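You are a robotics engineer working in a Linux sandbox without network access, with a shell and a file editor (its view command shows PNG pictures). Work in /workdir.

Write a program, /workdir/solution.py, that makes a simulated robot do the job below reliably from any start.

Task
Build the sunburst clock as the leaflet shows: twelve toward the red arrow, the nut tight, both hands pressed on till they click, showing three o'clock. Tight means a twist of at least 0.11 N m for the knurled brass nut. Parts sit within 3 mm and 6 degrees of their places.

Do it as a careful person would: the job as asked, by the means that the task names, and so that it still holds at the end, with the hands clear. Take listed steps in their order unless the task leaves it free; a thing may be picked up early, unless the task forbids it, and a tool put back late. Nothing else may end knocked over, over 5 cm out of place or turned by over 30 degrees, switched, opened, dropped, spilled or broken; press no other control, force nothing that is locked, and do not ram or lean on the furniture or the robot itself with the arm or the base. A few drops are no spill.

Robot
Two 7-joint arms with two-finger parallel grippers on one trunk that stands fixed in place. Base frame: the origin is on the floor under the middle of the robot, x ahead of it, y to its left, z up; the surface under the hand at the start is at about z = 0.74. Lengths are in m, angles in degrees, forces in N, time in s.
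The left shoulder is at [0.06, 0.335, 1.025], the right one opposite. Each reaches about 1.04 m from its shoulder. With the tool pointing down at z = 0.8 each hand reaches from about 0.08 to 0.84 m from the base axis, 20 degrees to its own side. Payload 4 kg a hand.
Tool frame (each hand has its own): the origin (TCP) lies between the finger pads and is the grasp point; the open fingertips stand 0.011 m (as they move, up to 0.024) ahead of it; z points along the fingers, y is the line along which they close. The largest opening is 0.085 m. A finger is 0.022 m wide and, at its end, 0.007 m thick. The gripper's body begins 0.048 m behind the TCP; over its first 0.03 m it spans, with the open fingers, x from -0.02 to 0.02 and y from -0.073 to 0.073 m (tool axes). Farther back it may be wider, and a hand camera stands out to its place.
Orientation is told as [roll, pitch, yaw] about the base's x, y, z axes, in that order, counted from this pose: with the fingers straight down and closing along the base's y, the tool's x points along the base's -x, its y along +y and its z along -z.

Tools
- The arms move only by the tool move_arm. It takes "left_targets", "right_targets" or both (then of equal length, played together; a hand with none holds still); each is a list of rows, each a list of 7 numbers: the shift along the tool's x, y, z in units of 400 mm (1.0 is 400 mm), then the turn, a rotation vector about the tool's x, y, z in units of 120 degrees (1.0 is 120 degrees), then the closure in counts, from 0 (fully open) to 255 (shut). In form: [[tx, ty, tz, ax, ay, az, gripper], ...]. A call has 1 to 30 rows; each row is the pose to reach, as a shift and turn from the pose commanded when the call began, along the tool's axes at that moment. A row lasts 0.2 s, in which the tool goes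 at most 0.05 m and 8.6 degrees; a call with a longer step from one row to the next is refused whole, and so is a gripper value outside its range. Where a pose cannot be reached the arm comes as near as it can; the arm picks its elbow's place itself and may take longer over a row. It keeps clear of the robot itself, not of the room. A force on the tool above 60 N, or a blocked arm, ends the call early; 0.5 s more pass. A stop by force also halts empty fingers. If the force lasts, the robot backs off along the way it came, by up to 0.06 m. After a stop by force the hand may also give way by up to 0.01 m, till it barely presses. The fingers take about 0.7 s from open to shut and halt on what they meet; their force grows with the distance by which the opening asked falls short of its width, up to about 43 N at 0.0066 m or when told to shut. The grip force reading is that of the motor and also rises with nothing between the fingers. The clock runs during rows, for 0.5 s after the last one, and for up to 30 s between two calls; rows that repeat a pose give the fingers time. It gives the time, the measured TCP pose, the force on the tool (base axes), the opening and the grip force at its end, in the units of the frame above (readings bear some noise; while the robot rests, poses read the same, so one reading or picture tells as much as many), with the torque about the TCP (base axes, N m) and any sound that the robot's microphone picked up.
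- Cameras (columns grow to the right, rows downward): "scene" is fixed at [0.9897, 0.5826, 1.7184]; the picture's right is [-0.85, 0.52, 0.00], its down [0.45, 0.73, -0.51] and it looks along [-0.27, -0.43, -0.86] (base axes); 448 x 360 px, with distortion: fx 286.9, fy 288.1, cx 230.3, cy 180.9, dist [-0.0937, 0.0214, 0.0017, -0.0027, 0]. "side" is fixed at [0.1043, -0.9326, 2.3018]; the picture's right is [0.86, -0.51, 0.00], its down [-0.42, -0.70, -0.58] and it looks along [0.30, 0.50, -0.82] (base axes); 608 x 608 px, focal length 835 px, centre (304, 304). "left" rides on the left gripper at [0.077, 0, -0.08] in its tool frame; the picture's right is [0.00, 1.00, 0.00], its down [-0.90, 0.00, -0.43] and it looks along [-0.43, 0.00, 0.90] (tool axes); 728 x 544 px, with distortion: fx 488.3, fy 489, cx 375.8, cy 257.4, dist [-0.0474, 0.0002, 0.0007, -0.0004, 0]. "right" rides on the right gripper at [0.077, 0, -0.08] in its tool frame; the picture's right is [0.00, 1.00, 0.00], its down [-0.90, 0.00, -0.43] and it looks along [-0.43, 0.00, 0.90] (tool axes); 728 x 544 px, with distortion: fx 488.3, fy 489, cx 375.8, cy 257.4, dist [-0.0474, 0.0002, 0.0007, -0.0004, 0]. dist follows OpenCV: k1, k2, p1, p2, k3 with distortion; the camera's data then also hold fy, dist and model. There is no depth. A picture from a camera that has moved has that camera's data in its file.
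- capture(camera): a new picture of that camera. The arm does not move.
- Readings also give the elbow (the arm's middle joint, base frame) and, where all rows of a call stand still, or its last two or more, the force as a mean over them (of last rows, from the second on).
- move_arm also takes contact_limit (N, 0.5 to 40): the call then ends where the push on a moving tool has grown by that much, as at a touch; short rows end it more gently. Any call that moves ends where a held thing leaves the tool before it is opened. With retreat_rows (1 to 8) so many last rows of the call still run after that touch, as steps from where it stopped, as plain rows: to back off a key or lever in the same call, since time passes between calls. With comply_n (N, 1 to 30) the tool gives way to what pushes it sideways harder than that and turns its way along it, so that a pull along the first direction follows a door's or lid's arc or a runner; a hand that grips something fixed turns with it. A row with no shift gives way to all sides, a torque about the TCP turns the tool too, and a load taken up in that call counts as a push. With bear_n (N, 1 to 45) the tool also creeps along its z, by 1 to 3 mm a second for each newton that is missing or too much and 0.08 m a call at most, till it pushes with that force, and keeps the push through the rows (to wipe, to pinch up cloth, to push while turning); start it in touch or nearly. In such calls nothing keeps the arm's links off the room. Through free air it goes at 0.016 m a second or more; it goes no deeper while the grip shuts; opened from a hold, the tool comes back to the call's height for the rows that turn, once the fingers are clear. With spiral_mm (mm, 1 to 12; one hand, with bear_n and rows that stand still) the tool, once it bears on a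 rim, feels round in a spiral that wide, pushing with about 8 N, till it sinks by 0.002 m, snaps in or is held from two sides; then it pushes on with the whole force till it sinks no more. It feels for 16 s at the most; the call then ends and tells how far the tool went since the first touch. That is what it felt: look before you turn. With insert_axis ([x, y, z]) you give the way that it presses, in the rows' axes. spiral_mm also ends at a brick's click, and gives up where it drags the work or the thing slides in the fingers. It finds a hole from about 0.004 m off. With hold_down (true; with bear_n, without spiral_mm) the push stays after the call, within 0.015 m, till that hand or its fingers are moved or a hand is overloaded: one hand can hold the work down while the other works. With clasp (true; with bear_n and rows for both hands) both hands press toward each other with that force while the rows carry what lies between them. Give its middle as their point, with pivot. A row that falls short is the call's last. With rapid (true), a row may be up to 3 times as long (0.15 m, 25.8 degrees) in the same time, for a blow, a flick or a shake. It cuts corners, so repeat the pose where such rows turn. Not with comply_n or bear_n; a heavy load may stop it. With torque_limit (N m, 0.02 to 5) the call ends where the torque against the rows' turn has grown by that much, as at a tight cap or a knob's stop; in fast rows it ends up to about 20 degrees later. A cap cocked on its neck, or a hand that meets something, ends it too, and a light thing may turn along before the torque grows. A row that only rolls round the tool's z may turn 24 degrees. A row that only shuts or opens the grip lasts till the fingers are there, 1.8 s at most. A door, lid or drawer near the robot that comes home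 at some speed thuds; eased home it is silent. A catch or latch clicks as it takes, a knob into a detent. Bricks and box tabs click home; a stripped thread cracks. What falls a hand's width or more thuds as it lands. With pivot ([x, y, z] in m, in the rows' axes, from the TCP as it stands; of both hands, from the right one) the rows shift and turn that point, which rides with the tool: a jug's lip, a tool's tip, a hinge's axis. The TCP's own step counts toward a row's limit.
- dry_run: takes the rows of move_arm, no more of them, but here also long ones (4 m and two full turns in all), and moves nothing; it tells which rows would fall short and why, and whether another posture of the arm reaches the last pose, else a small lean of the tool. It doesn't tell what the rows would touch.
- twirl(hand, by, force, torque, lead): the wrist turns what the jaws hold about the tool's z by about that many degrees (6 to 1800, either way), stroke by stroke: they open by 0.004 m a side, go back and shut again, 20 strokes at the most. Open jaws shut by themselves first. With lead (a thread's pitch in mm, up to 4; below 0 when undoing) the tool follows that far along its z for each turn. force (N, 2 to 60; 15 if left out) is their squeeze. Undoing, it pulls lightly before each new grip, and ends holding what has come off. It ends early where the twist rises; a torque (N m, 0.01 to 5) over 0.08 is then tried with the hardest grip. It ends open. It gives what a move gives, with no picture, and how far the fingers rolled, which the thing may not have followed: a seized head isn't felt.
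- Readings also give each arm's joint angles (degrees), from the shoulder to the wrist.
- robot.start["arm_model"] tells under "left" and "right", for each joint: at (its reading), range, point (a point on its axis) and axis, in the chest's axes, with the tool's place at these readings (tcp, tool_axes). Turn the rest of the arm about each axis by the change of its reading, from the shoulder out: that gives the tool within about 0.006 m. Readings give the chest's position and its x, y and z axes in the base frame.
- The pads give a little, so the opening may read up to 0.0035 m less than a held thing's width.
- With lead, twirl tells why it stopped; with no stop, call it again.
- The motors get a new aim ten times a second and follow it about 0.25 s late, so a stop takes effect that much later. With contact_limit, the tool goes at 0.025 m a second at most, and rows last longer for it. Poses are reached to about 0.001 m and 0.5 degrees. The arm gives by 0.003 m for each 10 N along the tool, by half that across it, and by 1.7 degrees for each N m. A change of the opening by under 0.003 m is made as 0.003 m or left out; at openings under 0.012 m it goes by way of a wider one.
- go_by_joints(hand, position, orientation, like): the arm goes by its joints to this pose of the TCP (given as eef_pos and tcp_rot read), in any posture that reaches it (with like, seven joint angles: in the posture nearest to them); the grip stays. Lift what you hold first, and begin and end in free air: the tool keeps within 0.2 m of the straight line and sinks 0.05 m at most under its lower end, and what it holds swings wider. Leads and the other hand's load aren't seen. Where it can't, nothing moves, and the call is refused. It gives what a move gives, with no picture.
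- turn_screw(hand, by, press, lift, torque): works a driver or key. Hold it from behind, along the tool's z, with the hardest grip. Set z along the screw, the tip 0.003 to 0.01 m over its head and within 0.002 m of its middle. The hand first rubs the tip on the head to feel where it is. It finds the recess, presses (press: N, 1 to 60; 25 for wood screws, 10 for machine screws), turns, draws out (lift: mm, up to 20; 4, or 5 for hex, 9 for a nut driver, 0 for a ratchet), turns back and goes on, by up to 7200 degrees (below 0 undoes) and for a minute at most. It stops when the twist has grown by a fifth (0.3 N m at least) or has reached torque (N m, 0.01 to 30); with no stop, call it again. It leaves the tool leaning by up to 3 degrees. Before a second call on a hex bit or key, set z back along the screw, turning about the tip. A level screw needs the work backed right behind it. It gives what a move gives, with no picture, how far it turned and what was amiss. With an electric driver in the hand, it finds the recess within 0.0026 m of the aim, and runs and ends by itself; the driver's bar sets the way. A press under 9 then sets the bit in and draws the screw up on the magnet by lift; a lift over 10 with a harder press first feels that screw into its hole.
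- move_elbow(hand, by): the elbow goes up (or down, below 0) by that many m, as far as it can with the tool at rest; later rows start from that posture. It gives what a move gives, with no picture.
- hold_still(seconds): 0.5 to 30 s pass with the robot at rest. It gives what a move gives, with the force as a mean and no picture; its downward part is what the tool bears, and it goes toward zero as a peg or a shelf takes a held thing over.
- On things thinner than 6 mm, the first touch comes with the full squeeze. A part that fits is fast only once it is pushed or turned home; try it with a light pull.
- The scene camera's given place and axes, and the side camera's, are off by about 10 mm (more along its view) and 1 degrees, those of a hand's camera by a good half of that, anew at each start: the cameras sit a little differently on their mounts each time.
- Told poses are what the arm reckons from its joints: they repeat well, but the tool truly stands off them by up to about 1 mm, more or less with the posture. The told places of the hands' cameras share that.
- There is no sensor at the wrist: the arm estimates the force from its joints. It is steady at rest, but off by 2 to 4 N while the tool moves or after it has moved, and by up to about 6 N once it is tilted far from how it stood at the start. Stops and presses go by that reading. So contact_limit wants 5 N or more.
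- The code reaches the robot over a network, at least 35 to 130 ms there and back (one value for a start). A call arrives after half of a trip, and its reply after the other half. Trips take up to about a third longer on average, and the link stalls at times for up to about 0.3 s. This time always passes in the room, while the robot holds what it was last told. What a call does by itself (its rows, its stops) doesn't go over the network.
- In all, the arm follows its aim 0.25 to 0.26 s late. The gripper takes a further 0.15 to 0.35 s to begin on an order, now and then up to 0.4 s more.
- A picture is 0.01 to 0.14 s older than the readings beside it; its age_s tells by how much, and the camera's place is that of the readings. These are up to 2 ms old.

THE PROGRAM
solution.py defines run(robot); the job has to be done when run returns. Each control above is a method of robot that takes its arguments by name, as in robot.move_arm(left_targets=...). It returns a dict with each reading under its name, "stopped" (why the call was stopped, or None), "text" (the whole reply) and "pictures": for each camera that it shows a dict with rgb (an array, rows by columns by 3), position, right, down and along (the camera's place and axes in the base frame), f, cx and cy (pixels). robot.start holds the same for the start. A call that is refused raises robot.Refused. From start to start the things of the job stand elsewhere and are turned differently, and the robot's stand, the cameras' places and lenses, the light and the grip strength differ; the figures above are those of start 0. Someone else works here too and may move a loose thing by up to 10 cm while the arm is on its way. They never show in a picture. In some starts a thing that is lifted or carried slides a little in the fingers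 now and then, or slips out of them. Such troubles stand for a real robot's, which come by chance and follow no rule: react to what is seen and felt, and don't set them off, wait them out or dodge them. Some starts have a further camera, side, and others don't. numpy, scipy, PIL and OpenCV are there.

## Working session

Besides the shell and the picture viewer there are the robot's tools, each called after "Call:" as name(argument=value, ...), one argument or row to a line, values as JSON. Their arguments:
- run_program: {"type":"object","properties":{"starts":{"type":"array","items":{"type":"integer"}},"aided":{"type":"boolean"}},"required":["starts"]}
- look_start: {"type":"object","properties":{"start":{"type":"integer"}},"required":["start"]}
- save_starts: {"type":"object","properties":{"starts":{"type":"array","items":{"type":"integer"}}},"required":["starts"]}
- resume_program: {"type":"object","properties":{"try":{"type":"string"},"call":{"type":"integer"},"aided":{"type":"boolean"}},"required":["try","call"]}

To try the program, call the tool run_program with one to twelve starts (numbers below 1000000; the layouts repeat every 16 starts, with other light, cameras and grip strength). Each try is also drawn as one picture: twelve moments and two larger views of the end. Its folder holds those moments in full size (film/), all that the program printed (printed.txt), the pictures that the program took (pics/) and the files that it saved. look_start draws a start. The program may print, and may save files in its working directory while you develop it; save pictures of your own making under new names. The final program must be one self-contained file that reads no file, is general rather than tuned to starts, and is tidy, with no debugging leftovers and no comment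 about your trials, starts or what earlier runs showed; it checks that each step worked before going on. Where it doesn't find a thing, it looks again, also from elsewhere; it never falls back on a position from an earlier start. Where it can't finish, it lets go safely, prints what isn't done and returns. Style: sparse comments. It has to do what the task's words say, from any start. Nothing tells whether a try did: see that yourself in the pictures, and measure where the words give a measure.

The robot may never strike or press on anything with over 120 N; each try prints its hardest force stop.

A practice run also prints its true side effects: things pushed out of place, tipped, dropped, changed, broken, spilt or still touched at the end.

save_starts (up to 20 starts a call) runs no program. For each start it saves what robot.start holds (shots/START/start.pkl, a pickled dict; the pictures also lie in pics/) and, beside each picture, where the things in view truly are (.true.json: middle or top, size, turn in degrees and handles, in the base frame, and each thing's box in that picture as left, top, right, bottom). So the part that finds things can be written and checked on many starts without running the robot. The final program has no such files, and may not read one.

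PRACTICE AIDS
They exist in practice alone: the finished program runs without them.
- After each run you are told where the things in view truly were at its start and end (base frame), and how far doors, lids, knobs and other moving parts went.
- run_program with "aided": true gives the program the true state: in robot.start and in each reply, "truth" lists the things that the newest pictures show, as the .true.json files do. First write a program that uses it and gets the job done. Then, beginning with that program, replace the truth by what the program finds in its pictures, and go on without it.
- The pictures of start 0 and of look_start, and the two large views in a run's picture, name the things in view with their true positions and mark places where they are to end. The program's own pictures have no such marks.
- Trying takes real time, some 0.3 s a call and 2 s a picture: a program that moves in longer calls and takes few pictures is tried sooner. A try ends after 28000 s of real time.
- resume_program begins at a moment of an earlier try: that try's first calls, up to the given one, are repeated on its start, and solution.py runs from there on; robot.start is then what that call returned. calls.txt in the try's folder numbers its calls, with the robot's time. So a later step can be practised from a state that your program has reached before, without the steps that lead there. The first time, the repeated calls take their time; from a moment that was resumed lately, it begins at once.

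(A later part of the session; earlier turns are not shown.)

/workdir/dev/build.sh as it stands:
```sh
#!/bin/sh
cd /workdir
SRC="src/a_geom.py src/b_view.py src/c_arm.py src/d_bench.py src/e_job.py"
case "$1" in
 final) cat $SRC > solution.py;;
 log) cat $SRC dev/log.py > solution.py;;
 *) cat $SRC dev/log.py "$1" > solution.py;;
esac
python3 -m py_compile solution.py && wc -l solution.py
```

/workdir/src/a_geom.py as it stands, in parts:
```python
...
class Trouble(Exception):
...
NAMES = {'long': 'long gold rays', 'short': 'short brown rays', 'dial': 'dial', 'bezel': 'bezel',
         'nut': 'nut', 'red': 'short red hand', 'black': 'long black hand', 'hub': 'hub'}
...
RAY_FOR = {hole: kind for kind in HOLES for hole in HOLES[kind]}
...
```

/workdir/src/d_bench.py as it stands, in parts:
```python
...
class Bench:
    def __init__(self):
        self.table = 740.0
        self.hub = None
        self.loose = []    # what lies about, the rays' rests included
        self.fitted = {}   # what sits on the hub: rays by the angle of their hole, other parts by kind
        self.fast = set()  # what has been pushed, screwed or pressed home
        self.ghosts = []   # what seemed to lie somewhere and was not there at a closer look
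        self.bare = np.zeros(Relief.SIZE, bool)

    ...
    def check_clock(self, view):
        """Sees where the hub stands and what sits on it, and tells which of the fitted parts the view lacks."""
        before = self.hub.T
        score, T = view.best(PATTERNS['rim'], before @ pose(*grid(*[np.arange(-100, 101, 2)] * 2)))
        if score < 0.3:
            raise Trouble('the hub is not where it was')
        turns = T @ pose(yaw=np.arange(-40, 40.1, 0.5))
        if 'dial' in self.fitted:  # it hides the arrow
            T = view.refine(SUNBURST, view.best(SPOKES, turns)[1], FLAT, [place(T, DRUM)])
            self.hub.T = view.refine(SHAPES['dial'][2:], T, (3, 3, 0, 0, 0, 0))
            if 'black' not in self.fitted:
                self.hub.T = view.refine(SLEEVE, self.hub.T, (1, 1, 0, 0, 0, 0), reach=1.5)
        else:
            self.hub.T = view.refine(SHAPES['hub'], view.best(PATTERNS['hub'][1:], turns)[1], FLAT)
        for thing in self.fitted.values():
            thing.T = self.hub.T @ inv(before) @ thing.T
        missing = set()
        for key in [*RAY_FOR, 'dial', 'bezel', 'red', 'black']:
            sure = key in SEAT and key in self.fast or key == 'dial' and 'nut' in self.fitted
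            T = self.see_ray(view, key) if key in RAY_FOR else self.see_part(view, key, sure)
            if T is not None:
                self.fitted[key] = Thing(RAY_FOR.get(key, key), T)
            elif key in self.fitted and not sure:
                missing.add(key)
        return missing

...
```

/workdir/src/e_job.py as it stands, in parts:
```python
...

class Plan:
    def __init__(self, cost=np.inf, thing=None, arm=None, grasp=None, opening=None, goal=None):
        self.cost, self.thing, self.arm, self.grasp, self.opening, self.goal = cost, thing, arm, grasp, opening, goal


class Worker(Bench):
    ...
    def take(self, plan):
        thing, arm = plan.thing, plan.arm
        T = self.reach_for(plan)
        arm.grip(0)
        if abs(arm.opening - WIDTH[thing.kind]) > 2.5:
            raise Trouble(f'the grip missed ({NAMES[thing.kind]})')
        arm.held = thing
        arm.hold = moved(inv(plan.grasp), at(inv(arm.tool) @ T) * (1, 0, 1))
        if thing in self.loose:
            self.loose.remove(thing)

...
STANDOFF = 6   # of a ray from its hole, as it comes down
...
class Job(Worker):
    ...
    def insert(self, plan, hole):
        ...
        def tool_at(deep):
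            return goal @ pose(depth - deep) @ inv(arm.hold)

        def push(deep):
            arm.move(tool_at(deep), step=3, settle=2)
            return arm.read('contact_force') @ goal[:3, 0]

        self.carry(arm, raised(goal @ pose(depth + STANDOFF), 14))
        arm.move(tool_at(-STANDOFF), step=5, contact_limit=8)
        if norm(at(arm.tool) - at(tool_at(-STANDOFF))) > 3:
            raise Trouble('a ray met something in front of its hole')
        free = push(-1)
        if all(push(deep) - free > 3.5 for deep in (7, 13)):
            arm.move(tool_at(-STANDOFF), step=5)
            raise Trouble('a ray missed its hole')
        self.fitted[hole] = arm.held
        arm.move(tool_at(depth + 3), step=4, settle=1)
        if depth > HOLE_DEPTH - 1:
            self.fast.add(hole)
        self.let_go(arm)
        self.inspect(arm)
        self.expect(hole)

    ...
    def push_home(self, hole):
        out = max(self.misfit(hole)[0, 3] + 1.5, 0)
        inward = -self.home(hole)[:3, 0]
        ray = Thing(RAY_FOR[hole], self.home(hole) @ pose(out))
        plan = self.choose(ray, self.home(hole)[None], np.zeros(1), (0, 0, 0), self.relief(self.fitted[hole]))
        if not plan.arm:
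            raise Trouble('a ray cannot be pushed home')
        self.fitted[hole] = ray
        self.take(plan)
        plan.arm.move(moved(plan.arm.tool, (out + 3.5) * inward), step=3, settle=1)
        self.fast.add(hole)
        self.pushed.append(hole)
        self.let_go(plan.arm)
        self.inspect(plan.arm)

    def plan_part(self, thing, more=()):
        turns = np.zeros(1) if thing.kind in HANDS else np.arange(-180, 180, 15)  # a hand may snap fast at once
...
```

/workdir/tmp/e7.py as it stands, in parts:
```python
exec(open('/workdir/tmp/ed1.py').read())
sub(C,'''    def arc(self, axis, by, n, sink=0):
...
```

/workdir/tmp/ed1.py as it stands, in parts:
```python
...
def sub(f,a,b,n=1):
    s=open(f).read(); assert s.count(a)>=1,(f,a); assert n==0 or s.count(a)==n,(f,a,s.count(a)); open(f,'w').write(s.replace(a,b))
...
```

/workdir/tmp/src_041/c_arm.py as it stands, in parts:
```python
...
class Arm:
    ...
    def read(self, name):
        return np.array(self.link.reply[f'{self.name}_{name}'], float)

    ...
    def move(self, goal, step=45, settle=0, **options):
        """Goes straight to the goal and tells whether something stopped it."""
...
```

```bash
cd /workdir && cat src/a_geom.py
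```

```text
"""Builds the sunburst clock. Lengths are in mm and angles in degrees; a pose is a 4x4 matrix."""
import re
from contextlib import suppress
from functools import cached_property

import cv2
import numpy as np
from numpy.linalg import inv, norm
from scipy.ndimage import gaussian_filter1d
from scipy.spatial.transform import Rotation


class Trouble(Exception):
    pass


# ---------------------------------------------------------------- geometry

DOWN = np.diag([1.0, -1.0, -1.0, 1.0])


def wrap(a):
    return (a + 180) % 360 - 180


def sin(a):
    return np.sin(np.radians(a))


def cos(a):
    return np.cos(np.radians(a))


def bearing(v):
    return np.degrees(np.arctan2(v[..., 1], v[..., 0]))


def pose(x=0, y=0, z=0, yaw=0, roll=0, pitch=0):
    """One pose, or an array of them if the arguments are arrays."""
    args = np.stack(np.broadcast_arrays(x, y, z, yaw, roll, pitch), -1).astype(float)
    flat = args.reshape(-1, 6)
    T = np.tile(np.eye(4), (len(flat), 1, 1))
    T[:, :3, :3] = Rotation.from_euler('ZXY', flat[:, 3:], degrees=True).as_matrix()
    T[:, :3, 3] = flat[:, :3]
    return T.reshape(args.shape[:-1] + (4, 4))


def turned(vector, shift=(0, 0, 0)):
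    T = np.eye(4)
    T[:3, :3] = Rotation.from_rotvec(vector, degrees=True).as_matrix()
    T[:3, 3] = shift
    return T


def rotvec(T):
    return Rotation.from_matrix(T[:3, :3]).as_rotvec(degrees=True)


def moved(T, shift):
    T = T.copy()
    T[..., :3, 3] += shift
    return T


def raised(T, dz):
    return moved(T, (0, 0, dz))


def place(T, points):
    return points @ np.swapaxes(T[..., :3, :3], -1, -2) + T[..., None, :3, 3]


def at(T):
    return T[..., :3, 3]


def yaw_of(T):
    return bearing(T[..., :3, 0])


def heading(T):
    """Where the camera side of a tool points, whatever the tool's lean."""
    return np.degrees(np.arctan2(T[..., 1, 0] + T[..., 0, 1], T[..., 0, 0] - T[..., 1, 1]))


def tilt(T):
    return np.degrees(np.arccos(np.clip(np.abs(T[..., 2, 2]), 0, 1)))


def grid(*axes):
    return [a.ravel() for a in np.meshgrid(*axes, indexing='ij')]


def ring(r, z, n=60):
    a = np.arange(n) * 360 / n
    return np.stack([r * cos(a), r * sin(a), np.full(n, float(z))], -1)


def lathe(*profile):
    return np.vstack([ring(r, z) for r, z in profile])


def rod(*profile):
    return lathe(*profile)[:, [2, 0, 1]]


def box(x, y, z, step=1e9):
    axes = [np.linspace(a, b, int(np.ceil(abs(b - a) / step)) + 1) for a, b in (x, y, z)]
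    return np.stack(grid(*axes), -1)


def kite(z, *outline):
    return np.array([(x, s * y, z) for x, y in outline for s in (1, -1)], float)


# ---------------------------------------------------------------- the kit

NAMES = {'long': 'long gold rays', 'short': 'short brown rays', 'dial': 'dial', 'bezel': 'bezel',
         'nut': 'nut', 'red': 'short red hand', 'black': 'long black hand', 'hub': 'hub'}
HUB_RADIUS, HUB_HEIGHT, HOLE_Z, HOLE_DEPTH, PIN_TOP = 70, 38, -10, 27.5, 38
HALF = {'long': 56.5, 'short': 40.5}
HOLES = {'long': (0, 90, 180, -90), 'short': (45, 135, -135, -45)}
RAY_FOR = {hole: kind for kind in HOLES for hole in HOLES[kind]}
SLOTS, REST_Z = (-78, -26, 26, 78), 17.5
SEAT = {'dial': 0, 'bezel': 0, 'nut': 13, 'red': 23, 'black': 31}
LOOSE = {'dial': 0, 'bezel': 0, 'nut': 19, 'red': 24, 'black': 32}  # before screwing or pressing
POINTS_TO = {'dial': 0, 'red': -90, 'black': 0}
HANDS = 'red', 'black'
WIDTH = {'long': 10.6, 'short': 10.6, 'dial': 35, 'bezel': 13, 'nut': 24, 'red': 14.4, 'black': 14.4}
TIP_FLOOR = {'dial': 5.2, 'bezel': 4.5, 'nut': 1.6, 'red': 2.2, 'black': 2.2}


def ray_shape(half, stick, cap):
    return [(stick, rod((3.8, -half), (5.3, 2 - half), (5.3, half - 13))),
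            (cap, rod((6.8, half - 13), (8, half - 11.5), (8, half - 2), (6, half)))]


def rest_shape(half, rails):
    return [('warm', box((-half, half), (-100, 100), (0, 5)))] + \
           [(None, box((u - 3.5, u + 3.5), (-100, 100), (5, 12))) for u in rails] + \
           [(None, box((u - 3.5, u + 3.5), (y - 11.5, y + 11.5), (12, 18))) for u in rails for y in SLOTS]


# Convex pieces with their colours, from the bottom up. A part's x is where its cap, blade, twelve or arrow points.
SHAPES = {
    'hub': [('warm', lathe((70, -20), (70, 0))),
            ('red', kite(0, (52.3, 8.5), (69.3, 0))),
            ('red', kite(0, (27.5, 3), (53, 3))),
            (None, lathe((3.85, 0), (3.85, 22), (1.7, PIN_TOP)))],
    'long': ray_shape(HALF['long'], 'gold', 'white'),
    'short': ray_shape(HALF['short'], 'brown', 'red'),
    'long rest': rest_shape(49, (-37.5, 37.5)),
    'short rest': rest_shape(33, (-22, 22)),
    'dial': [('white', lathe((56, 0), (56, 3))),
             ('red', kite(3, (44.7, 5.4), (55, 0))),
             ('gold', lathe((17.5, 3), (17.5, 13)))],
    'bezel': [('warm', lathe((69.5, 0), (69.5, 9), (66, 12))), ('gap', ring(57, 5))],
    'nut': [('gold', lathe((12, 0), (12, 8)))],
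    'red': [('red', kite(0.8, (6, 1.8), (24, 5.25), (34.5, 0))), ('red', lathe((7.2, 0), (7.2, 8)))],
    'black': [('dark', kite(0.8, (6, 1.5), (35.5, 4), (50.5, 0))), ('dark', lathe((7.2, 0), (7.2, 8)))],
}
ARC = np.vstack([ring(r, z, 24)[:2] for r in (57, 70) for z in (0, 12)])
SOLIDS = {kind: [points for _, points in pieces] for kind, pieces in SHAPES.items()}
SOLIDS['bezel'] = [place(pose(yaw=a), ARC) for a in range(0, 360, 15)]


class Thing:
    def __init__(self, kind, T):
        self.kind, self.T = kind, T

    def solids(self):
        return [place(self.T, points) for points in SOLIDS[self.kind]]

    def points(self):
        points = np.vstack(SOLIDS[self.kind])
        if self.kind in HALF:
            half = HALF[self.kind]
            points = np.vstack([points[::5], box((-half, half), (-3.7, 3.7), (-3.7, 3.7), 8)])
        return points


# ---------------------------------------------------------------- the gripper

CAMERA, SIGHT = np.array([77.0, 0.0, -80.0]), np.array([-sin(25), 0, cos(25)])
OPEN = 85.2


def tip_z(opening):
    """How far the fingertips stand ahead of the TCP."""
    return np.sqrt(57 ** 2 - (opening / 2 - 6.3) ** 2) - 33


def gripper(opening, step=1e9):
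    y, z = opening / 2, tip_z(opening)
    finger = [box((-11, 11), (y, y + 7.5), (z - 38, z), step),
              box((-12, 12), (y + 6, y + 14), (z - 40, z - 9), step),
              box((-14, 14), (y, y + 20), (z - 62, z - 38), 2 * step),
              box((-14, 14), (y + 15, y + 45), (z - 66, z - 44), 2 * step)]
    return finger + [points * (1, -1, 1) for points in finger]


BODY = np.vstack([box((-20, 20), (-73, 73), (-48, -48), 7), ring(44, -78, 40), box((40, 100), (-25, 25), (-62, -62), 7)])


def hand_points(*openings):
    return np.vstack([points for o in openings for points in gripper(o, 6)] + [BODY])


def fingers_at(z, turn, pitch, opening, back):
    """The pose of a leaning tool whose lowest corner is at that height, set back toward that corner."""
    return pose(0, 0, z + (11 - back) * sin(pitch), turn, 0, -pitch) @ DOWN @ pose(back, 0, -tip_z(opening))


def boss_grasp(kind, turn, pitch):
    return fingers_at(TIP_FLOOR[kind], turn, pitch, WIDTH[kind], np.clip(pitch / 2 - 3, 0, 6))


def grasps(kind):
    """Tool poses in the part's frame from which it can be gripped, with a cost for each; makeshifts get it out of a corner."""
    if kind in HALF:
        along = (4, 9, -3, 15) if kind == 'long' else (3, -1, 6, 9, 13)
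        usual = grid(along, (0, 180), range(-10, 36, 5), range(-25, 26, 5), (6, 4), 0)
        makeshift = grid(range(-24, 25, 4), (0, 180), (0, 12, 24), (-15, 0, 15), (4, 2), 25)
        u, side, pitch, roll, past, fine = np.hstack([usual, makeshift])
        G = pose(u, 0, 0, side, roll, -pitch) @ DOWN @ pose(z=past - tip_z(WIDTH[kind]))
        return G, fine + side / 30 + np.abs(u - 4) / 8 + (6 - past)
    turn, pitch = grid(range(0, 360, 10), (0, 2, 4, 6, 9, 12, 15, 18, 22, 26, 30, 35, 40))
    if kind != 'bezel':
        usual = turn, pitch, 0 * turn, 0 * turn, 0 * turn
        makeshift = grid(range(0, 360, 10), (0, 9, 18), (-7, 0, 7), (0, 2.5), 40)
        turn, pitch, aside, up, fine = np.hstack([usual, makeshift])
        return pose(z=up) @ boss_grasp(kind, turn, pitch) @ pose(aside), fine + pitch / 8 + up
    turn, pitch, side = [np.tile(a, 2) for a in (turn, pitch)] + [np.repeat((90, -90), len(turn))]
    steep = pitch > 22  # only good for fetching it nearer
    G = fingers_at(TIP_FLOOR[kind] - 2.5 * steep, side, pitch, WIDTH[kind], 5 * steep)
    return pose(yaw=turn) @ pose(63.2) @ G, pitch / 4 + 40 * steep


GRASPS = {kind: grasps(kind) for kind in WIDTH}


class Relief:
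    """Heights of what stands on the table, in cells of 1 mm."""
    CORNER, SIZE = np.array([300, -800]), (800, 1600)

    def __init__(self, things, ground):
        solids = [points for thing in things for points in thing.solids()]
        self.z = np.full(self.SIZE, ground, np.float32)
        for points in sorted(solids, key=lambda p: p[:, 2].max()):
            outline = cv2.convexHull(np.round(points[:, 1::-1] - self.CORNER[::-1]).astype(np.int32))
            cv2.fillConvexPoly(self.z, outline, float(points[:, 2].max()))
        self.grown = {}

    def clearance(self, T, points, margin):
        """The least height of the points over everything within the margin, for each pose."""
        if margin not in self.grown:
            self.grown[margin] = cv2.dilate(self.z, cv2.getStructuringElement(cv2.MORPH_ELLIPSE, (2 * margin + 1,) * 2))
        if T.ndim > 2 and len(T) > 200:
            return np.concatenate([self.clearance(some, points, margin) for some in np.array_split(T, len(T) // 100)])
        P = place(T.astype(np.float32), points.astype(np.float32))
        i, j = [np.clip(P[..., k] - self.CORNER[k] + 0.5, 0, self.SIZE[k] - 1).astype(int) for k in (0, 1)]
        return (P[..., 2] - self.grown[margin][i, j]).min(-1)

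    def crowding(self, T, points):
        """No cost with room to spare, an infinite one for a collision."""
        cost = np.where(self.clearance(T, points, 1) < 0.8, np.inf, 0)
        for margin, fine in ((2, 4), (4, 2), (7, 1)):
            free = np.isfinite(cost)
            cost[free] += fine * (self.clearance(T[free], points, margin) < 1.2)
        return cost
```

```bash
cd /workdir && cat src/b_view.py; cat dev/log.py dev/drops.py
```

```text
# ---------------------------------------------------------------- pictures

def rows(x, ys, z, step):
    return np.vstack([box(x, (y, y), (z, z), step) for y in ys])


def rings(radii, z, n):
    return np.vstack([ring(r, z, n) for r in radii])


def stick_pattern(colour, half):
    inner = rows((half - 16, 2 - half), (-2.5, 2.5), 0, 6)
    end = rows((3 - half, 7 - half), (-2, 2), 0, 4), rows((-3 - half, -6 - half), (-2, 2), 0, 3)
    return [(colour, inner, rows((3 - half, half - 16), (y,), 0, 6)) for y in (-8.5, 8.5)] + [(colour, *end)]


def rest_pattern(half):
    inner = rows((6 - half, half - 6), (0, -47, 47, -93, 93), 5, half / 2)
    beside = np.vstack([box((half + 7,) * 2, (-95, 95), (5, 5), 13), rows((5 - half, half - 5), (108,), 5, 9)])
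    return [('warm', inner, beside * (side, side, 1)) for side in (1, -1)]


def hand_pattern(colour, start, end, flank):
    return [(colour, ring(4.8, 5, 8), ring(11.5, 4, 14)[1:]),
            (colour, rows((start, end), (-1, 1), 0.8, 3), rows((start, end), (-flank, flank), 0.8, 3))]


def cap_pattern(colour, half, step):
    cap, around = [ring(r, 0, 10) + (half - 6.5, 0, 0) for r in (3.5, 13)]
    return colour, cap, np.vstack([around, rows((half - 16, half - 56), (0,), 0, step)])


# For each kind of thing: colours, each with points that have it and points that do not.
PATTERNS = {
    'hub': [('pale', rings((25, 47, 64), -1, 16)[::-1], ring(80, -9, 36)),
            ('red', rows((32, 62), (0,), 0, 5), rows((32, 62), (-13, 13), 0, 10))],
    'rim': [('pale', rings((61, 66), 0, 24), ring(80, -5, 48))],
    'dial': [('gold', rings((10, 14), 8, 10), ring(25, 5, 16)),
             ('white', ring(30, 3, 16), ring(13, 8, 8)),
             ('red', rows((47, 50), (-1, 1), 3, 3), rows((48, 48), (-11, 11), 3, 1))],
    'bezel': [('braid', rings((61, 66), 6, 24), rings((50, 77), 6, 24))],
    'nut': [('brass', rings((7.5, 9.5), 5, 10), ring(16, 4, 16))],
    'red': hand_pattern('red', 15, 29, 8),
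    'black': hand_pattern('dark', 20, 42, 7),
    'long': [*stick_pattern('gold', HALF['long']), cap_pattern('white', HALF['long'], 4)],
    'short': [cap_pattern('red', HALF['short'], 40), *stick_pattern('brown', HALF['short'])],
    'long rest': rest_pattern(49),
    'short rest': rest_pattern(33),
}
FLANKS = {'long': PATTERNS['long'][:2], 'short': PATTERNS['short'][1:3]}
ENDS = {'long': [('gold', rows((38, 42), (-2, 2), 0, 1), rows((45, 49), (-2, 2), 0, 1))], 'short': PATTERNS['short'][:1]}
MOUNTED = {**PATTERNS, 'black': hand_pattern('ink', 20, 42, 7)}
ANY_TURN = np.arange(0, 360, 4.0)
# The step and the turns of a search, and the score that is enough.
SEARCH = {'hub': (6, ANY_TURN, 0.3), 'long rest': (6, ANY_TURN[:45], 0.35), 'short rest': (6, ANY_TURN[:45], 0.35),
          'dial': (3, ANY_TURN, 0.4), 'bezel': (3, [0], 0.5), 'long': (2.5, ANY_TURN, 0.4), 'short': (2, ANY_TURN, 0.4),
          'nut': (2, [0], 0.85), 'red': (1.5, ANY_TURN, 0.6), 'black': (2, ANY_TURN, 0.68)}
WORK_AREA = (430, 1000), (-650, 650)
FLAT = (5, 5, 0, 5, 0, 0)  # how far a pose may stray in x, y, z, yaw, roll and pitch


def ramp(x, low, high):
    return np.clip((x - low) / (high - low), 0, 1)


class Camera:
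    def __init__(self):
        self.error = np.zeros(6)  # of its mount: shift and turn
        self.tint = None          # the colour that the table has in its pictures
        self.dazzled = False


class View:
    """A hand camera's picture, freed from distortion."""

    def __init__(self, picture, camera, tool, opening):
        self.K = np.array([[picture['f'], 0, picture['cx']], [0, picture.get('fy', picture['f']), picture['cy']], [0, 0, 1]])
        self.rgb = cv2.undistort(np.array(picture['rgb'], np.uint8), self.K, np.array(picture.get('dist', np.zeros(5)), float))
        self.camera, self.tool, self.opening = camera, tool, opening
        self.told = np.eye(4)
        self.told[:3, :3] = Rotation.from_matrix(np.array([picture[k] for k in ('right', 'down', 'along')]).T).as_matrix()
        self.told[:3, 3] = place(tool, CAMERA[None])[0]
        if camera.tint is None:
            colours = np.log(cv2.blur(np.float32(self.rgb), (7, 7)) + 8).reshape(-1, 3)
            tint = colours[np.argsort(colours[:, 0] - colours[:, 2])[len(colours) // 20:len(colours) // 3]].mean(0)
            camera.dazzled = float(np.mean(self.rgb[..., 2] > 250)) > 0.3
            if camera.dazzled:  # the grey fingers still show the cast
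                tint = np.median(colours[~self.open_area().ravel()], 0) + (-0.12, 0, 0.12)
            camera.tint = np.float32(tint - tint.mean())

    @property
    def T(self):
        return self.told @ turned(self.camera.error[3:], self.camera.error[:3])

    def pixel(self, points, T=np.eye(4)):
        M = (self.K @ (inv(self.T) @ T)[..., :3, :]).astype(np.float32)
        h = M[..., :3] @ points.T.astype(np.float32) + M[..., 3:]
        return np.swapaxes(h[..., :2, :] / np.maximum(h[..., 2:, :], 1), -1, -2)

    def scale(self, T):
        """Pixels to the millimetre at a pose."""
        return self.K[0, 0] / max((inv(self.T) @ T)[2, 3], 50)

    def pick(self, image, uv):
        u, v = [np.clip(uv[..., k] + 0.5, 0, image.shape[1 - k] - 1).astype(np.int32) for k in (0, 1)]
        return image[v, u]

    @cached_property
    def layers(self):
        rgb = np.float32(self.rgb)
        r, g, b = np.moveaxis(np.log(cv2.GaussianBlur(rgb, (0, 0), 0.8) + 8) - self.camera.tint, -1, 0)
        rg, gb, light = r - g, g - b, (r + g + b) / 3
        shade = cv2.morphologyEx(cv2.blur(light, (7, 7)), cv2.MORPH_CLOSE, np.ones((75, 75))) - light
        grain = np.sqrt(np.abs(cv2.cornerMinEigenVal(light, 9)))
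        bleached = ramp(rgb[..., 1] - rgb[..., 2], 6, 20) * (rgb[..., 1] > 247)
        red, gold, grey = ramp(rg - gb, 0.15, 0.45), ramp(gb - rg, 0.25, 0.45), ramp(rg + gb, 0.55, 0.4)
        warm = np.maximum(ramp(gb, 0.17, 0.29), bleached) * (1 - red)
        dark = ramp(shade + 2 * np.clip(rg + gb, 0, 0.15), 0.35, 0.6) * grey
        layers = {'red': red, 'gold': gold, 'dark': dark, 'warm': warm, 'braid': warm * ramp(grain, 0.02, 0.045),
                  'pale': np.maximum(warm, ramp(rgb[..., 0], 245, 252) * (1 - red)),   # wood, even where it is washed out
                  'brass': warm + gold,
                  'brown': 5 * ramp(rg + gb, 0.4, 1.4) * (1 - red) * (1 - gold),  # only its contrast tells it from wood
                  'ink': 2 * ramp(shade + 0.3 * self.camera.dazzled, 0.3, 1.3) * grey,  # darker than a shadow on the dial
                  'white': ramp(rg + gb, 0.08, 0.18) * grey * (1 - dark), 'table': ramp(rg + gb, 0.17, 0.11)}
        return {colour: np.uint8(50 * layer) for colour, layer in layers.items()}

    def share(self, colour):
        """How much each pixel has of a colour; 1 is plenty."""
        return self.layers[colour] / np.float32(50)

    def contrast(self, colour, uv):
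        """Values at these pixels that are higher for the colour than for its surroundings."""
        rgb = np.float32(cv2.remap(self.rgb, np.float32(uv), None, cv2.INTER_LINEAR))
        r, g, b = np.moveaxis(rgb * np.exp((-0.12, 0, 0.14) - self.camera.tint), -1, 0)
        return {'warm': r - b, 'gap': b - r, 'gold': g - b, 'red': r - g, 'brown': -b, 'dark': -g, 'white': np.minimum(r, b),
                'shiny': rgb / 2, 'bore': rgb / 2}[colour]  # these two may differ in any way

    def open_area(self, covers=()):
        """The pixels that show neither the fingers nor any of these solids."""
        hidden = np.pad(np.zeros(np.subtract(self.rgb.shape[:2], 4), np.uint8), 2, constant_values=1)
        for points in [place(self.tool, finger) for finger in gripper(self.opening)] + list(covers):
            uv = self.pixel(points)
            if np.abs(uv).max() < 1e4:
                cv2.fillConvexPoly(hidden, cv2.convexHull(np.round(uv).astype(np.int32)), 1)
        return cv2.dilate(hidden, np.ones((5, 5))) == 0

    def match(self, pattern, poses, covers=(), turns=np.eye(4)[None]):
        """How well the picture agrees with the pattern at each pose and each turn of it, from 0 to about 1."""
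        seen = self.open_area(covers)
        score = np.ones(len(poses) * len(turns), np.float32)
        for colour, *sets in pattern:
            image = np.dstack([self.share(colour) * seen, seen])
            left = np.flatnonzero(score > 0.1)
            for chosen in np.array_split(left, len(left) // 5000 + 1):
                T = poses[chosen // len(turns)] @ turns[chosen % len(turns)]
                inner, outer = [self.pick(image, self.pixel(points, T)).mean(1) + (0, 1e-6) for points in sets]
                contrast = inner[:, 0] / inner[:, 1] - outer[:, 0] / outer[:, 1]
                score[chosen] *= np.interp(contrast, (0, 1, 3), (0, 1, 1.1)) * ramp(np.minimum(inner, outer)[:, 1], 0.1, 0.6)
        return score * (score > 0.1)

    def best(self, pattern, poses, covers=()):
        poses = poses.reshape(-1, 4, 4)
        score = self.match(pattern, poses, covers)
        good = poses[score >= 0.97 * score.max()]
        return score.max(), good[norm(good - good.mean(0), axis=(1, 2)).argmin()]

    def search(self, kind, z, covers=(), area=WORK_AREA):
        """Scores and poses of the things of a kind that seem to lie at that height."""
        step, turns, enough = SEARCH[kind]
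        colour, inner, _ = PATTERNS[kind][0]
        x, y = grid(*[np.arange(*span, step) for span in area])
        uv = self.pixel(np.c_[x, y, np.full(len(x), z + inner[0, 2])])
        hit = self.pick(self.share(colour) * self.open_area(covers), uv) > 0.6
        spots, turns = pose(x[hit], y[hit], z), pose(yaw=turns) @ pose(*-inner[0, :2])
        score = self.match(PATTERNS[kind], spots, covers, turns).reshape(len(spots), len(turns))
        found = []
        while len(found) < 6 and score.size and score.max() > enough / 2:
            i, j = np.unravel_index(score.argmax(), score.shape)
            first = spots[i] @ turns[j]
            T = self.refine(SHAPES[kind], first, FLAT, covers)
            found.append((max(score[i, j], *self.match(PATTERNS[kind], T[None], covers)), T))
            i, j = np.nonzero(score)
            score[i, j] *= norm(at(spots)[i] + at(turns)[j] - at(first), axis=1) > 6 * step
        return [(score, T) for score, T in found if score > enough]

    def edges(self, pieces, T, width, covers=()):
        """For each piece: the points of its outline that are in sight, their normals, and the edges near them."""
        for k, (colour, points) in enumerate(pieces):
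            if colour is None:
                continue
            uv = self.pixel(points, T)
            hull = cv2.convexHull(np.ascontiguousarray(uv), returnPoints=False)[:, 0]
            hull = np.r_[hull, hull[0]]
            sides = np.diff(uv[hull], axis=0)
            length = np.r_[0, np.cumsum(norm(sides, axis=1))]
            along = np.arange(0, length[-1], max(2.5, length[-1] / 200))
            P = np.stack([np.interp(along, length, axis) for axis in points[hull].T], -1)
            tangent = sides[np.searchsorted(length, along, 'right') - 1]
            tangent /= norm(tangent, axis=1)[:, None]
            normal = tangent[:, ::-1] * (1, -1)

            offsets = np.arange(-width - 2, width + 2.1, 0.5)
            lines = self.pixel(P, T)[:, None] + offsets[:, None] * normal[:, None]
            profile = sum(self.contrast(colour, lines + s * tangent[:, None]) for s in (-1, 0, 1)) / 3
            fall = -2 * gaussian_filter1d(profile, 1.6, axis=1, order=1, mode='nearest')
            fall = norm(fall, axis=2) if fall.ndim == 3 else fall
            others = [place(T, p) for j, (c, p) in enumerate(pieces) if j > k or j < k and c == colour]
            seen = self.pick(self.open_area([*covers, *others]), lines)
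            i, j = np.arange(len(P)), (fall * seen)[:, 4:-4].argmax(1) + 4
            a, b, c = fall[i, j - 1], fall[i, j], fall[i, j + 1]
            edge = lines[i, j] + normal * (0.25 * (a - c) / np.minimum(a - 2 * b + c, -1e-6))[:, None]
            edge[(b < a) | (b < c) | (b < 3) | ~seen[i, j]] = np.nan
            yield np.c_[P, normal, edge][seen[:, len(offsets) // 2]]

    def agreement(self, pieces, T):
        """For each piece in sight, the share of its outline along which an edge runs."""
        near = 0.6 * self.scale(T)
        return [np.mean(norm(self.pixel(e[:, :3], T) - e[:, 5:], axis=1) < near)
                for e in self.edges(pieces, T, 2 * near) if len(e) > 25] or [0]

    def refine(self, pieces, T, spread, covers=(), reach=4, pivot=None):
        """The pose near T at which the outline fits best; it strays along and about the axes of the pivot."""
        pivot = T if pivot is None else pivot

        def scene(x):
            return [(self, pieces, pivot @ pose(*x) @ inv(pivot) @ T)]

        widths = np.geomspace(max(reach * self.scale(T), 3), 2.5, 3)
        return scene(adjust(scene, np.array(spread), widths, covers))[0][2]


def adjust(scene, spread, widths, covers=()):
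    """Fits outlines to edges. scene(x) lists views with pieces and poses; spread is how far x is likely to stray."""
    x = np.zeros(len(spread))
    for width in widths:
        found = [np.vstack(list(view.edges(pieces, T, width, covers))) for view, pieces, T in scene(x * spread)]
        found = [e[np.isfinite(e[:, 5])] for e in found]

        def misses(x):
            return np.concatenate([((view.pixel(e[:, :3], T) - e[:, 5:]) * e[:, 3:5]).sum(1)
                                   for (view, _, T), e in zip(scene(x * spread), found)])

        for _ in range(4):
            miss = misses(x)
            J = np.stack([(misses(x + 0.02 * e) - miss) / 0.02 for e in np.eye(len(x))], 1)
            JW = J.T / (1 + (miss / max(width / 4, 0.7)) ** 2) * min(1, 30 * len(found) / max(len(miss), 1))
            x = x - np.linalg.solve(JW @ J + np.eye(len(x)), JW @ miss + x)
    return x * spread


def calibrate(views, hub):
    """Finds the errors of the cameras' mounts, and with them the hub's true place."""
    cameras = list({view.camera: None for view in views})

    def scene(x):
        own = dict(zip(cameras, x[1:].reshape(-1, 8)))
        for camera in cameras:
            camera.error = own[camera][2:]
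        return [(view, SHAPES['hub'][:1], moved(hub, (*own[view.camera][:2], x[0]))) for view in views]

    spread = np.array([20] + [20, 20, 7, 7, 7, 0.6, 0.6, 0.6] * len(cameras))
    return scene(adjust(scene, spread, (50, 30, 12, 6, 3)))[0][2]


import pickle, traceback, builtins


class Log:
    def __init__(self):
        self.lines, self.shots, self.job, self.stack = [], [], None, []

    def now(self):
        if not self.job: return 0
        return self.job.link.reply['time_s']

    def attach(self, robot):
        log = self
        init = Worker.__init__
        def made(job, robot):
            init(job, robot); log.job = job
        Worker.__init__ = made
        vinit = View.__init__
        def seen(v, picture, camera, tool, opening):
            vinit(v, picture, camera, tool, opening)
            j = log.job; arm = [a for a in j.arms if a.camera is camera][0]
            pic = dict(picture); pic['rgb'] = cv2.imencode('.png', np.asarray(pic['rgb']))[1]
            log.shots.append(dict(tag=log.stack[-1] if log.stack else '', arm=arm.name, pic=pic, tool=tool, opening=opening, truth=None, time=log.now(),
                                  held=arm.held and (arm.held.kind, arm.hold.copy()), world=log.world(), error=camera.error.copy(), tint=camera.tint))
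            log.lines.append('      shot %d %s' % (len(log.shots) - 1, log.shots[-1]['tag']))
        View.__init__ = seen
        call = Link.call
        log.calls = 0
        def called(link, name, **a):
            r = call(link, name, **a)
            extra = [l for l in r['text'].split('\n') if 'heard' in l or 'spiral' in l or 'first touch' in l]
            if r['stopped'] or extra: log.lines.append('      %.0f %s %s' % (log.now(), str(r['stopped'])[:110], extra))
            return r
        Link.call = called
        go = Arm.go
        def went(arm, goal, **o):
            try: go(arm, goal, **o)
            except Trouble as t:
                miss = inv(arm.tool) @ goal
                print('  go', arm.name, at(goal).round(), round(heading(goal)), round(tilt(goal)), 'miss', at(miss).round(1), rotvec(miss).round(1), arm.read('joint angles').round())

                raise
        Arm.go = went
        move = Arm.move
        log.forces = []
        def moving(arm, goal, **o):
            before = arm.tool
            r = move(arm, goal, **o)
            if log.stack[-1:] == ['insert'] and arm.held and o.get('settle'):
                T = arm.tool @ arm.hold
                log.forces.append('%.1f(%.1f)' % (arm.read('contact_force') @ T[:3, 0], (at(arm.tool) - at(goal)) @ T[:3, 0]))
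            if log.stack[-1:] == ['seat'] and arm.held: log.forces.append('%.1f,%.1f,%.1f' % tuple(at(arm.tool) - at(goal)))
            if log.stack[-1:] == ['shove']: print('     shove', at(arm.tool).round(), round(tilt(arm.tool)), arm.read('contact_force').round(1))
            return r
        Arm.move = moving
        for name in ('overview', 'prepare', 'inspect', 'reach_for', 'carry', 'insert', 'seat', 'turn', 'screw', 'push_home', 'put_aside', 'put_away', 'press', 'loosen', 'twist', 'take_stock', 'find_again', 'shove', 'bare_length'):
            self.trace(name)

    def world(self):
        j = self.job
        return j.hub and dict(hub=j.hub.T.copy(), loose=[(t.kind, t.T) for t in j.loose], fitted={k: (t.kind, t.T) for k, t in j.fitted.items()}, fast=set(j.fast), table=j.table)

    def trace(self, name):
        f = getattr(Job, name); log = self
        def g(job, *a, **k):
            p = a[0] if a else None
            if name == 'reach_for':
                T = p.thing.T @ p.grasp
                print('%4.0f take %s %s c%.0f %s %.0f/%.0f' % (log.now(), p.thing.kind, p.arm.name[0], p.cost, at(p.thing.T).round().astype(int), tilt(T), tilt(p.goal @ p.grasp)))
            elif name in ('insert', 'turn', 'screw', 'loosen', 'push_home', 'put_aside', 'put_away', 'press'):
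                print('%4.0f' % log.now(), name, *[x for x in a if isinstance(x, (str, int))])
            if name == 'carry': hold = p.hold
            if name == 'find_again': before = a[1].T
            if name == 'twist': h0 = heading(p.tool); grip = Arm.grip; marks = []; p.grip = lambda o: (marks.append((round(float(wrap(heading(p.tool) - h0))), float(p.read('grasp_force')), float(p.read('moment')[2]))), grip(p, o))
            log.stack.append(name)
            try: r = f(job, *a, **k)
            finally:
                log.stack.pop()
                if name == 'seat': print('     seat', *log.forces); log.forces.clear()
            if name == 'bare_length': print('     lane', r)
            if name == 'insert': print('     forces', *log.forces); log.forces.clear()
            if name == 'carry': print('     held', (at(p.hold) - at(hold)).round(1), round(float(tilt(inv(hold) @ p.hold)), 1))
            if name == 'twist': del p.grip; print('     twist', a[2], marks[0][2], marks[-1], r)
            if name == 'find_again': print('     again', r, (at(a[1].T) - at(before)).round(1), round(float(wrap(yaw_of(a[1].T) - yaw_of(before))), 1))
            if name == 'prepare': print('     cams', *[x.camera.error.round(1) for x in job.arms], 'hub', at(job.hub.T).round(1))
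            if name == 'take_stock': print('     stock', *['%s%s' % (t.kind, at(t.T).round().astype(int)) for t in job.loose], 'lacking', [k for k in KIT if job.lacking(k)])
            if name == 'inspect':
                print('     hub', at(job.hub.T)[:2].round(1), '%.1f' % yaw_of(job.hub.T),
                      *['%s:%.1f' % (key, job.misfit(key)[0, 3] if key in RAY_FOR else norm(at(job.misfit(key))[:2]) if key in ('bezel', 'nut') else yaw_of(job.misfit(key))) for key in job.fitted])
            return r
        setattr(Job, name, g)

    def dump(self):
        import resource; self.lines.append('peak MB %d' % (resource.getrusage(resource.RUSAGE_SELF).ru_maxrss // 1024))
        open('log.txt', 'w').write('\n'.join(self.lines) + '\n')
        pickle.dump(self.shots, open('shots.pkl', 'wb'))


LOG = Log()


def print(*a):
    line = ' '.join(str(x) for x in a)
    LOG.lines.append(line)
    if line.startswith(('Trying', 'Not done', 'Stopped', 'The clock', '!')): builtins.print(round(LOG.now()), line)


_run = run


def run(robot):
    LOG.attach(robot)
    try:
        (globals().get('experiment') or _run)(robot)
    except Exception:
        print('! crash', traceback.format_exc()[-900:])
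    finally:
        LOG.dump()


import os, random
QUOTA = dict(long=2, short=2, dial=1, bezel=1, nut=2, red=2, black=2)
HAZARD = 0.06
WORD = dict(long='long gold', short='short brown', dial='dial', bezel='bezel', nut='nut', red='red hand', black='black hand')


def inject(robot):
    rng = random.Random(os.urandom(8)); state = dict(kind=None, truth=[], where=None)
    play = Arm.play
    def p(a, steps, closures=None, **o):
        kind = a.held and a.held.kind
        if kind and QUOTA[kind] and closures is None and not o and 'carry' in LOG.stack and 'put_aside' not in LOG.stack:
            for k in range(1, len(steps) - 1):
                if rng.random() < HAZARD:
                    QUOTA[kind] -= 1
                    held, a.held = a.held, None
                    some = list(steps[:k + 2])
                    play(a, some, [255] * (k - 1) + [counts(WIDTH[kind] + 7)] * (len(some) - k + 1))
                    a.held = held; state.update(kind=kind, truth=[], where=at(a.tool))
                    print('! drop', kind, at(a.tool).round(), 'row', k)
                    return play(a, [STILL], [255])
        return play(a, steps, closures, **o)
    Arm.play = p
    def look(a):
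        r = robot.capture(camera=a.name); state['truth'] = r.get('truth', []) + state['truth']
        v = View(r['pictures'][a.name], a.camera, a.tool, a.opening); LOG.shots[-1]['truth'] = r.get('truth'); return v
    Arm.look = look
    survey = Job.survey
    def s(job, views=()):
        state['truth'] = []
        survey(job, views); kind = state['kind']
        if kind:
            T = {tuple(t['centre']): t for t in state['truth'] if WORD[kind] in t['name']}
            T = sorted(T.values(), key=lambda t: norm(1000 * np.array(t['centre'][:2]) - state['where'][:2]))
            T = [t for t in T if not any(norm(1000 * np.array(t['centre']) - at(f.T)) < 8 for f in job.fitted.values() if f.kind in HALF)][:1]
            for t in T:
                c = 1000 * np.array(t['centre']); L = sorted(job.lying(kind), key=lambda x: norm(at(x.T) - c))[:1]
                print('!   true', c.round().astype(int), t['yaw'], (1000 * np.array(t['size'])).round().astype(int), 'seen', *[at(x.T @ pose({'red': 13.7, 'black': 21.7}.get(kind, 0))).round().astype(int) for x in L])
    Job.survey = s


def experiment(robot):
    inject(robot)
    _run(robot)
```

```bash
cd /workdir && cat tmp/ed1.py | head -20 && cp -r src tmp/src_049 && cat > tmp/f1.py <<'EOF'
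exec(open('tmp/ed1.py').read())
sub(D, """        self.fast = set()  # what has been pushed, screwed or pressed home
""", """        self.used = set()  # the holes that a ray went into; one that lies under its hole looks much the same
        self.fast = set()  # what has been pushed, screwed or pressed home
""")
sub(D, "for key in [*RAY_FOR, 'dial', 'bezel', 'red', 'black']:", "for key in [*self.used, 'dial', 'bezel', 'red', 'black']:")
sub(J, """        free = push(-1)
        if all(push(deep) - free > 3.5 for deep in (7, 13)):
            arm.move(tool_at(-STANDOFF), step=5)
""", """        free = push(-1)
        self.used.add(hole)
        if all(push(deep) - free > 3.5 for deep in (7, 13)):
            arm.move(tool_at(-STANDOFF), step=5)
            self.used.discard(hole)
""")
sub(J, """class Plan:""", """class Missed(Trouble):
    \"\"\"The fingers did not close on the part.\"\"\"


class Plan:""")
sub(J, "raise Trouble(f'the grip missed ({NAMES[thing.kind]})')", "raise Missed(f'the grip missed ({NAMES[thing.kind]})')")
sub(J, """        self.fitted[hole] = ray
        self.take(plan)
        plan.arm.move(moved""", """        self.fitted[hole] = ray
        try:
            self.take(plan)
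        except Missed:
            del self.fitted[hole]
            self.used.discard(hole)
            self.fast.discard(hole)
            raise
        plan.arm.move(moved""")
EOF
python3 tmp/f1.py && dev/build.sh log && cat dev/restore.py | head -60
```

```text
import re
def sub(f,a,b,n=1):
    s=open(f).read(); assert s.count(a)>=1,(f,a); assert n==0 or s.count(a)==n,(f,a,s.count(a)); open(f,'w').write(s.replace(a,b))
A,B,C,D,J=['/workdir/src/'+x for x in('a_geom.py','b_view.py','c_arm.py','d_bench.py','e_job.py')]
1681 solution.py


def restore(robot, run, index, closure=(0, 0), look=True):
    """Job as it was at a shot (resume at that capture's call)."""
    S = pickle.load(open('/workdir/runs/%s/shots.pkl' % run, 'rb')); s = S[index]; w = s['world']
    if 'time_s' not in robot.start or 'arm_model' not in robot.start: builtins.print('! keys', list(robot.start)[:40])
    job = Job(robot)
    job.table = w['table']; job.hub = Thing('hub', w['hub'].copy()); job.loose = [Thing(k, T.copy()) for k, T in w['loose']]
    job.fitted = {key: Thing(k, T.copy()) for key, (k, T) in w['fitted'].items()}; job.fast = set(w['fast'])
    arms = {a.name: a for a in job.arms}
    for t in S[:index + 1]: arms[t['arm']].camera.error = t['error']; arms[t['arm']].camera.tint = t['tint']
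    for a, c in zip(job.arms, closure): a.closure = c; a.parked = a.name != s['arm']
    def view(t):
        p = dict(t['pic']); p['rgb'] = cv2.imdecode(p['rgb'], 1); return View(p, arms[t['arm']].camera, t['tool'], t['opening'])
    for t in S[:index]:
        if t['tag'] == 'overview': job.note_bare(view(t))
    if s['tag'] == 'inspect': job.check_clock(view(s)); job.seen_by = arms[s['arm']]
    if s['held']: arms[s['arm']].held = Thing(s['held'][0], s['tool'] @ s['held'][1]); arms[s['arm']].hold = s['held'][1]
    LOG.shots.clear(); LOG.lines.clear()
    return job, arms[s['arm']]


def verbose(job, arm):
    play = Arm.play
    def p(a, steps, closures=None, **o):
        try: return play(a, steps, closures, **o)
        finally: print('! %.0f n%d c%d' % (LOG.now(), len(steps), a.closure), at(a.tool).round(1), 'open %.1f grip %.0f' % (a.opening, a.read('grasp_force')), a.read('contact_force'), a.read('moment')[2], job.link.sound or '')
    Arm.play = p


def truth(robot, arm, *names):
    r = robot.capture(camera=arm.name)
    print('! truth', [(t['name'].split()[-1], t['centre'], t['yaw']) for t in r['truth'] if any(n in t['name'] for n in names)])
```

```bash
cd /workdir && sed -i "s/job.fast = set(w\['fast'\])/job.fast = set(w['fast']); job.used = {k for k in job.fitted if k in RAY_FOR}/" dev/restore.py
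```

```text
(no output)
```

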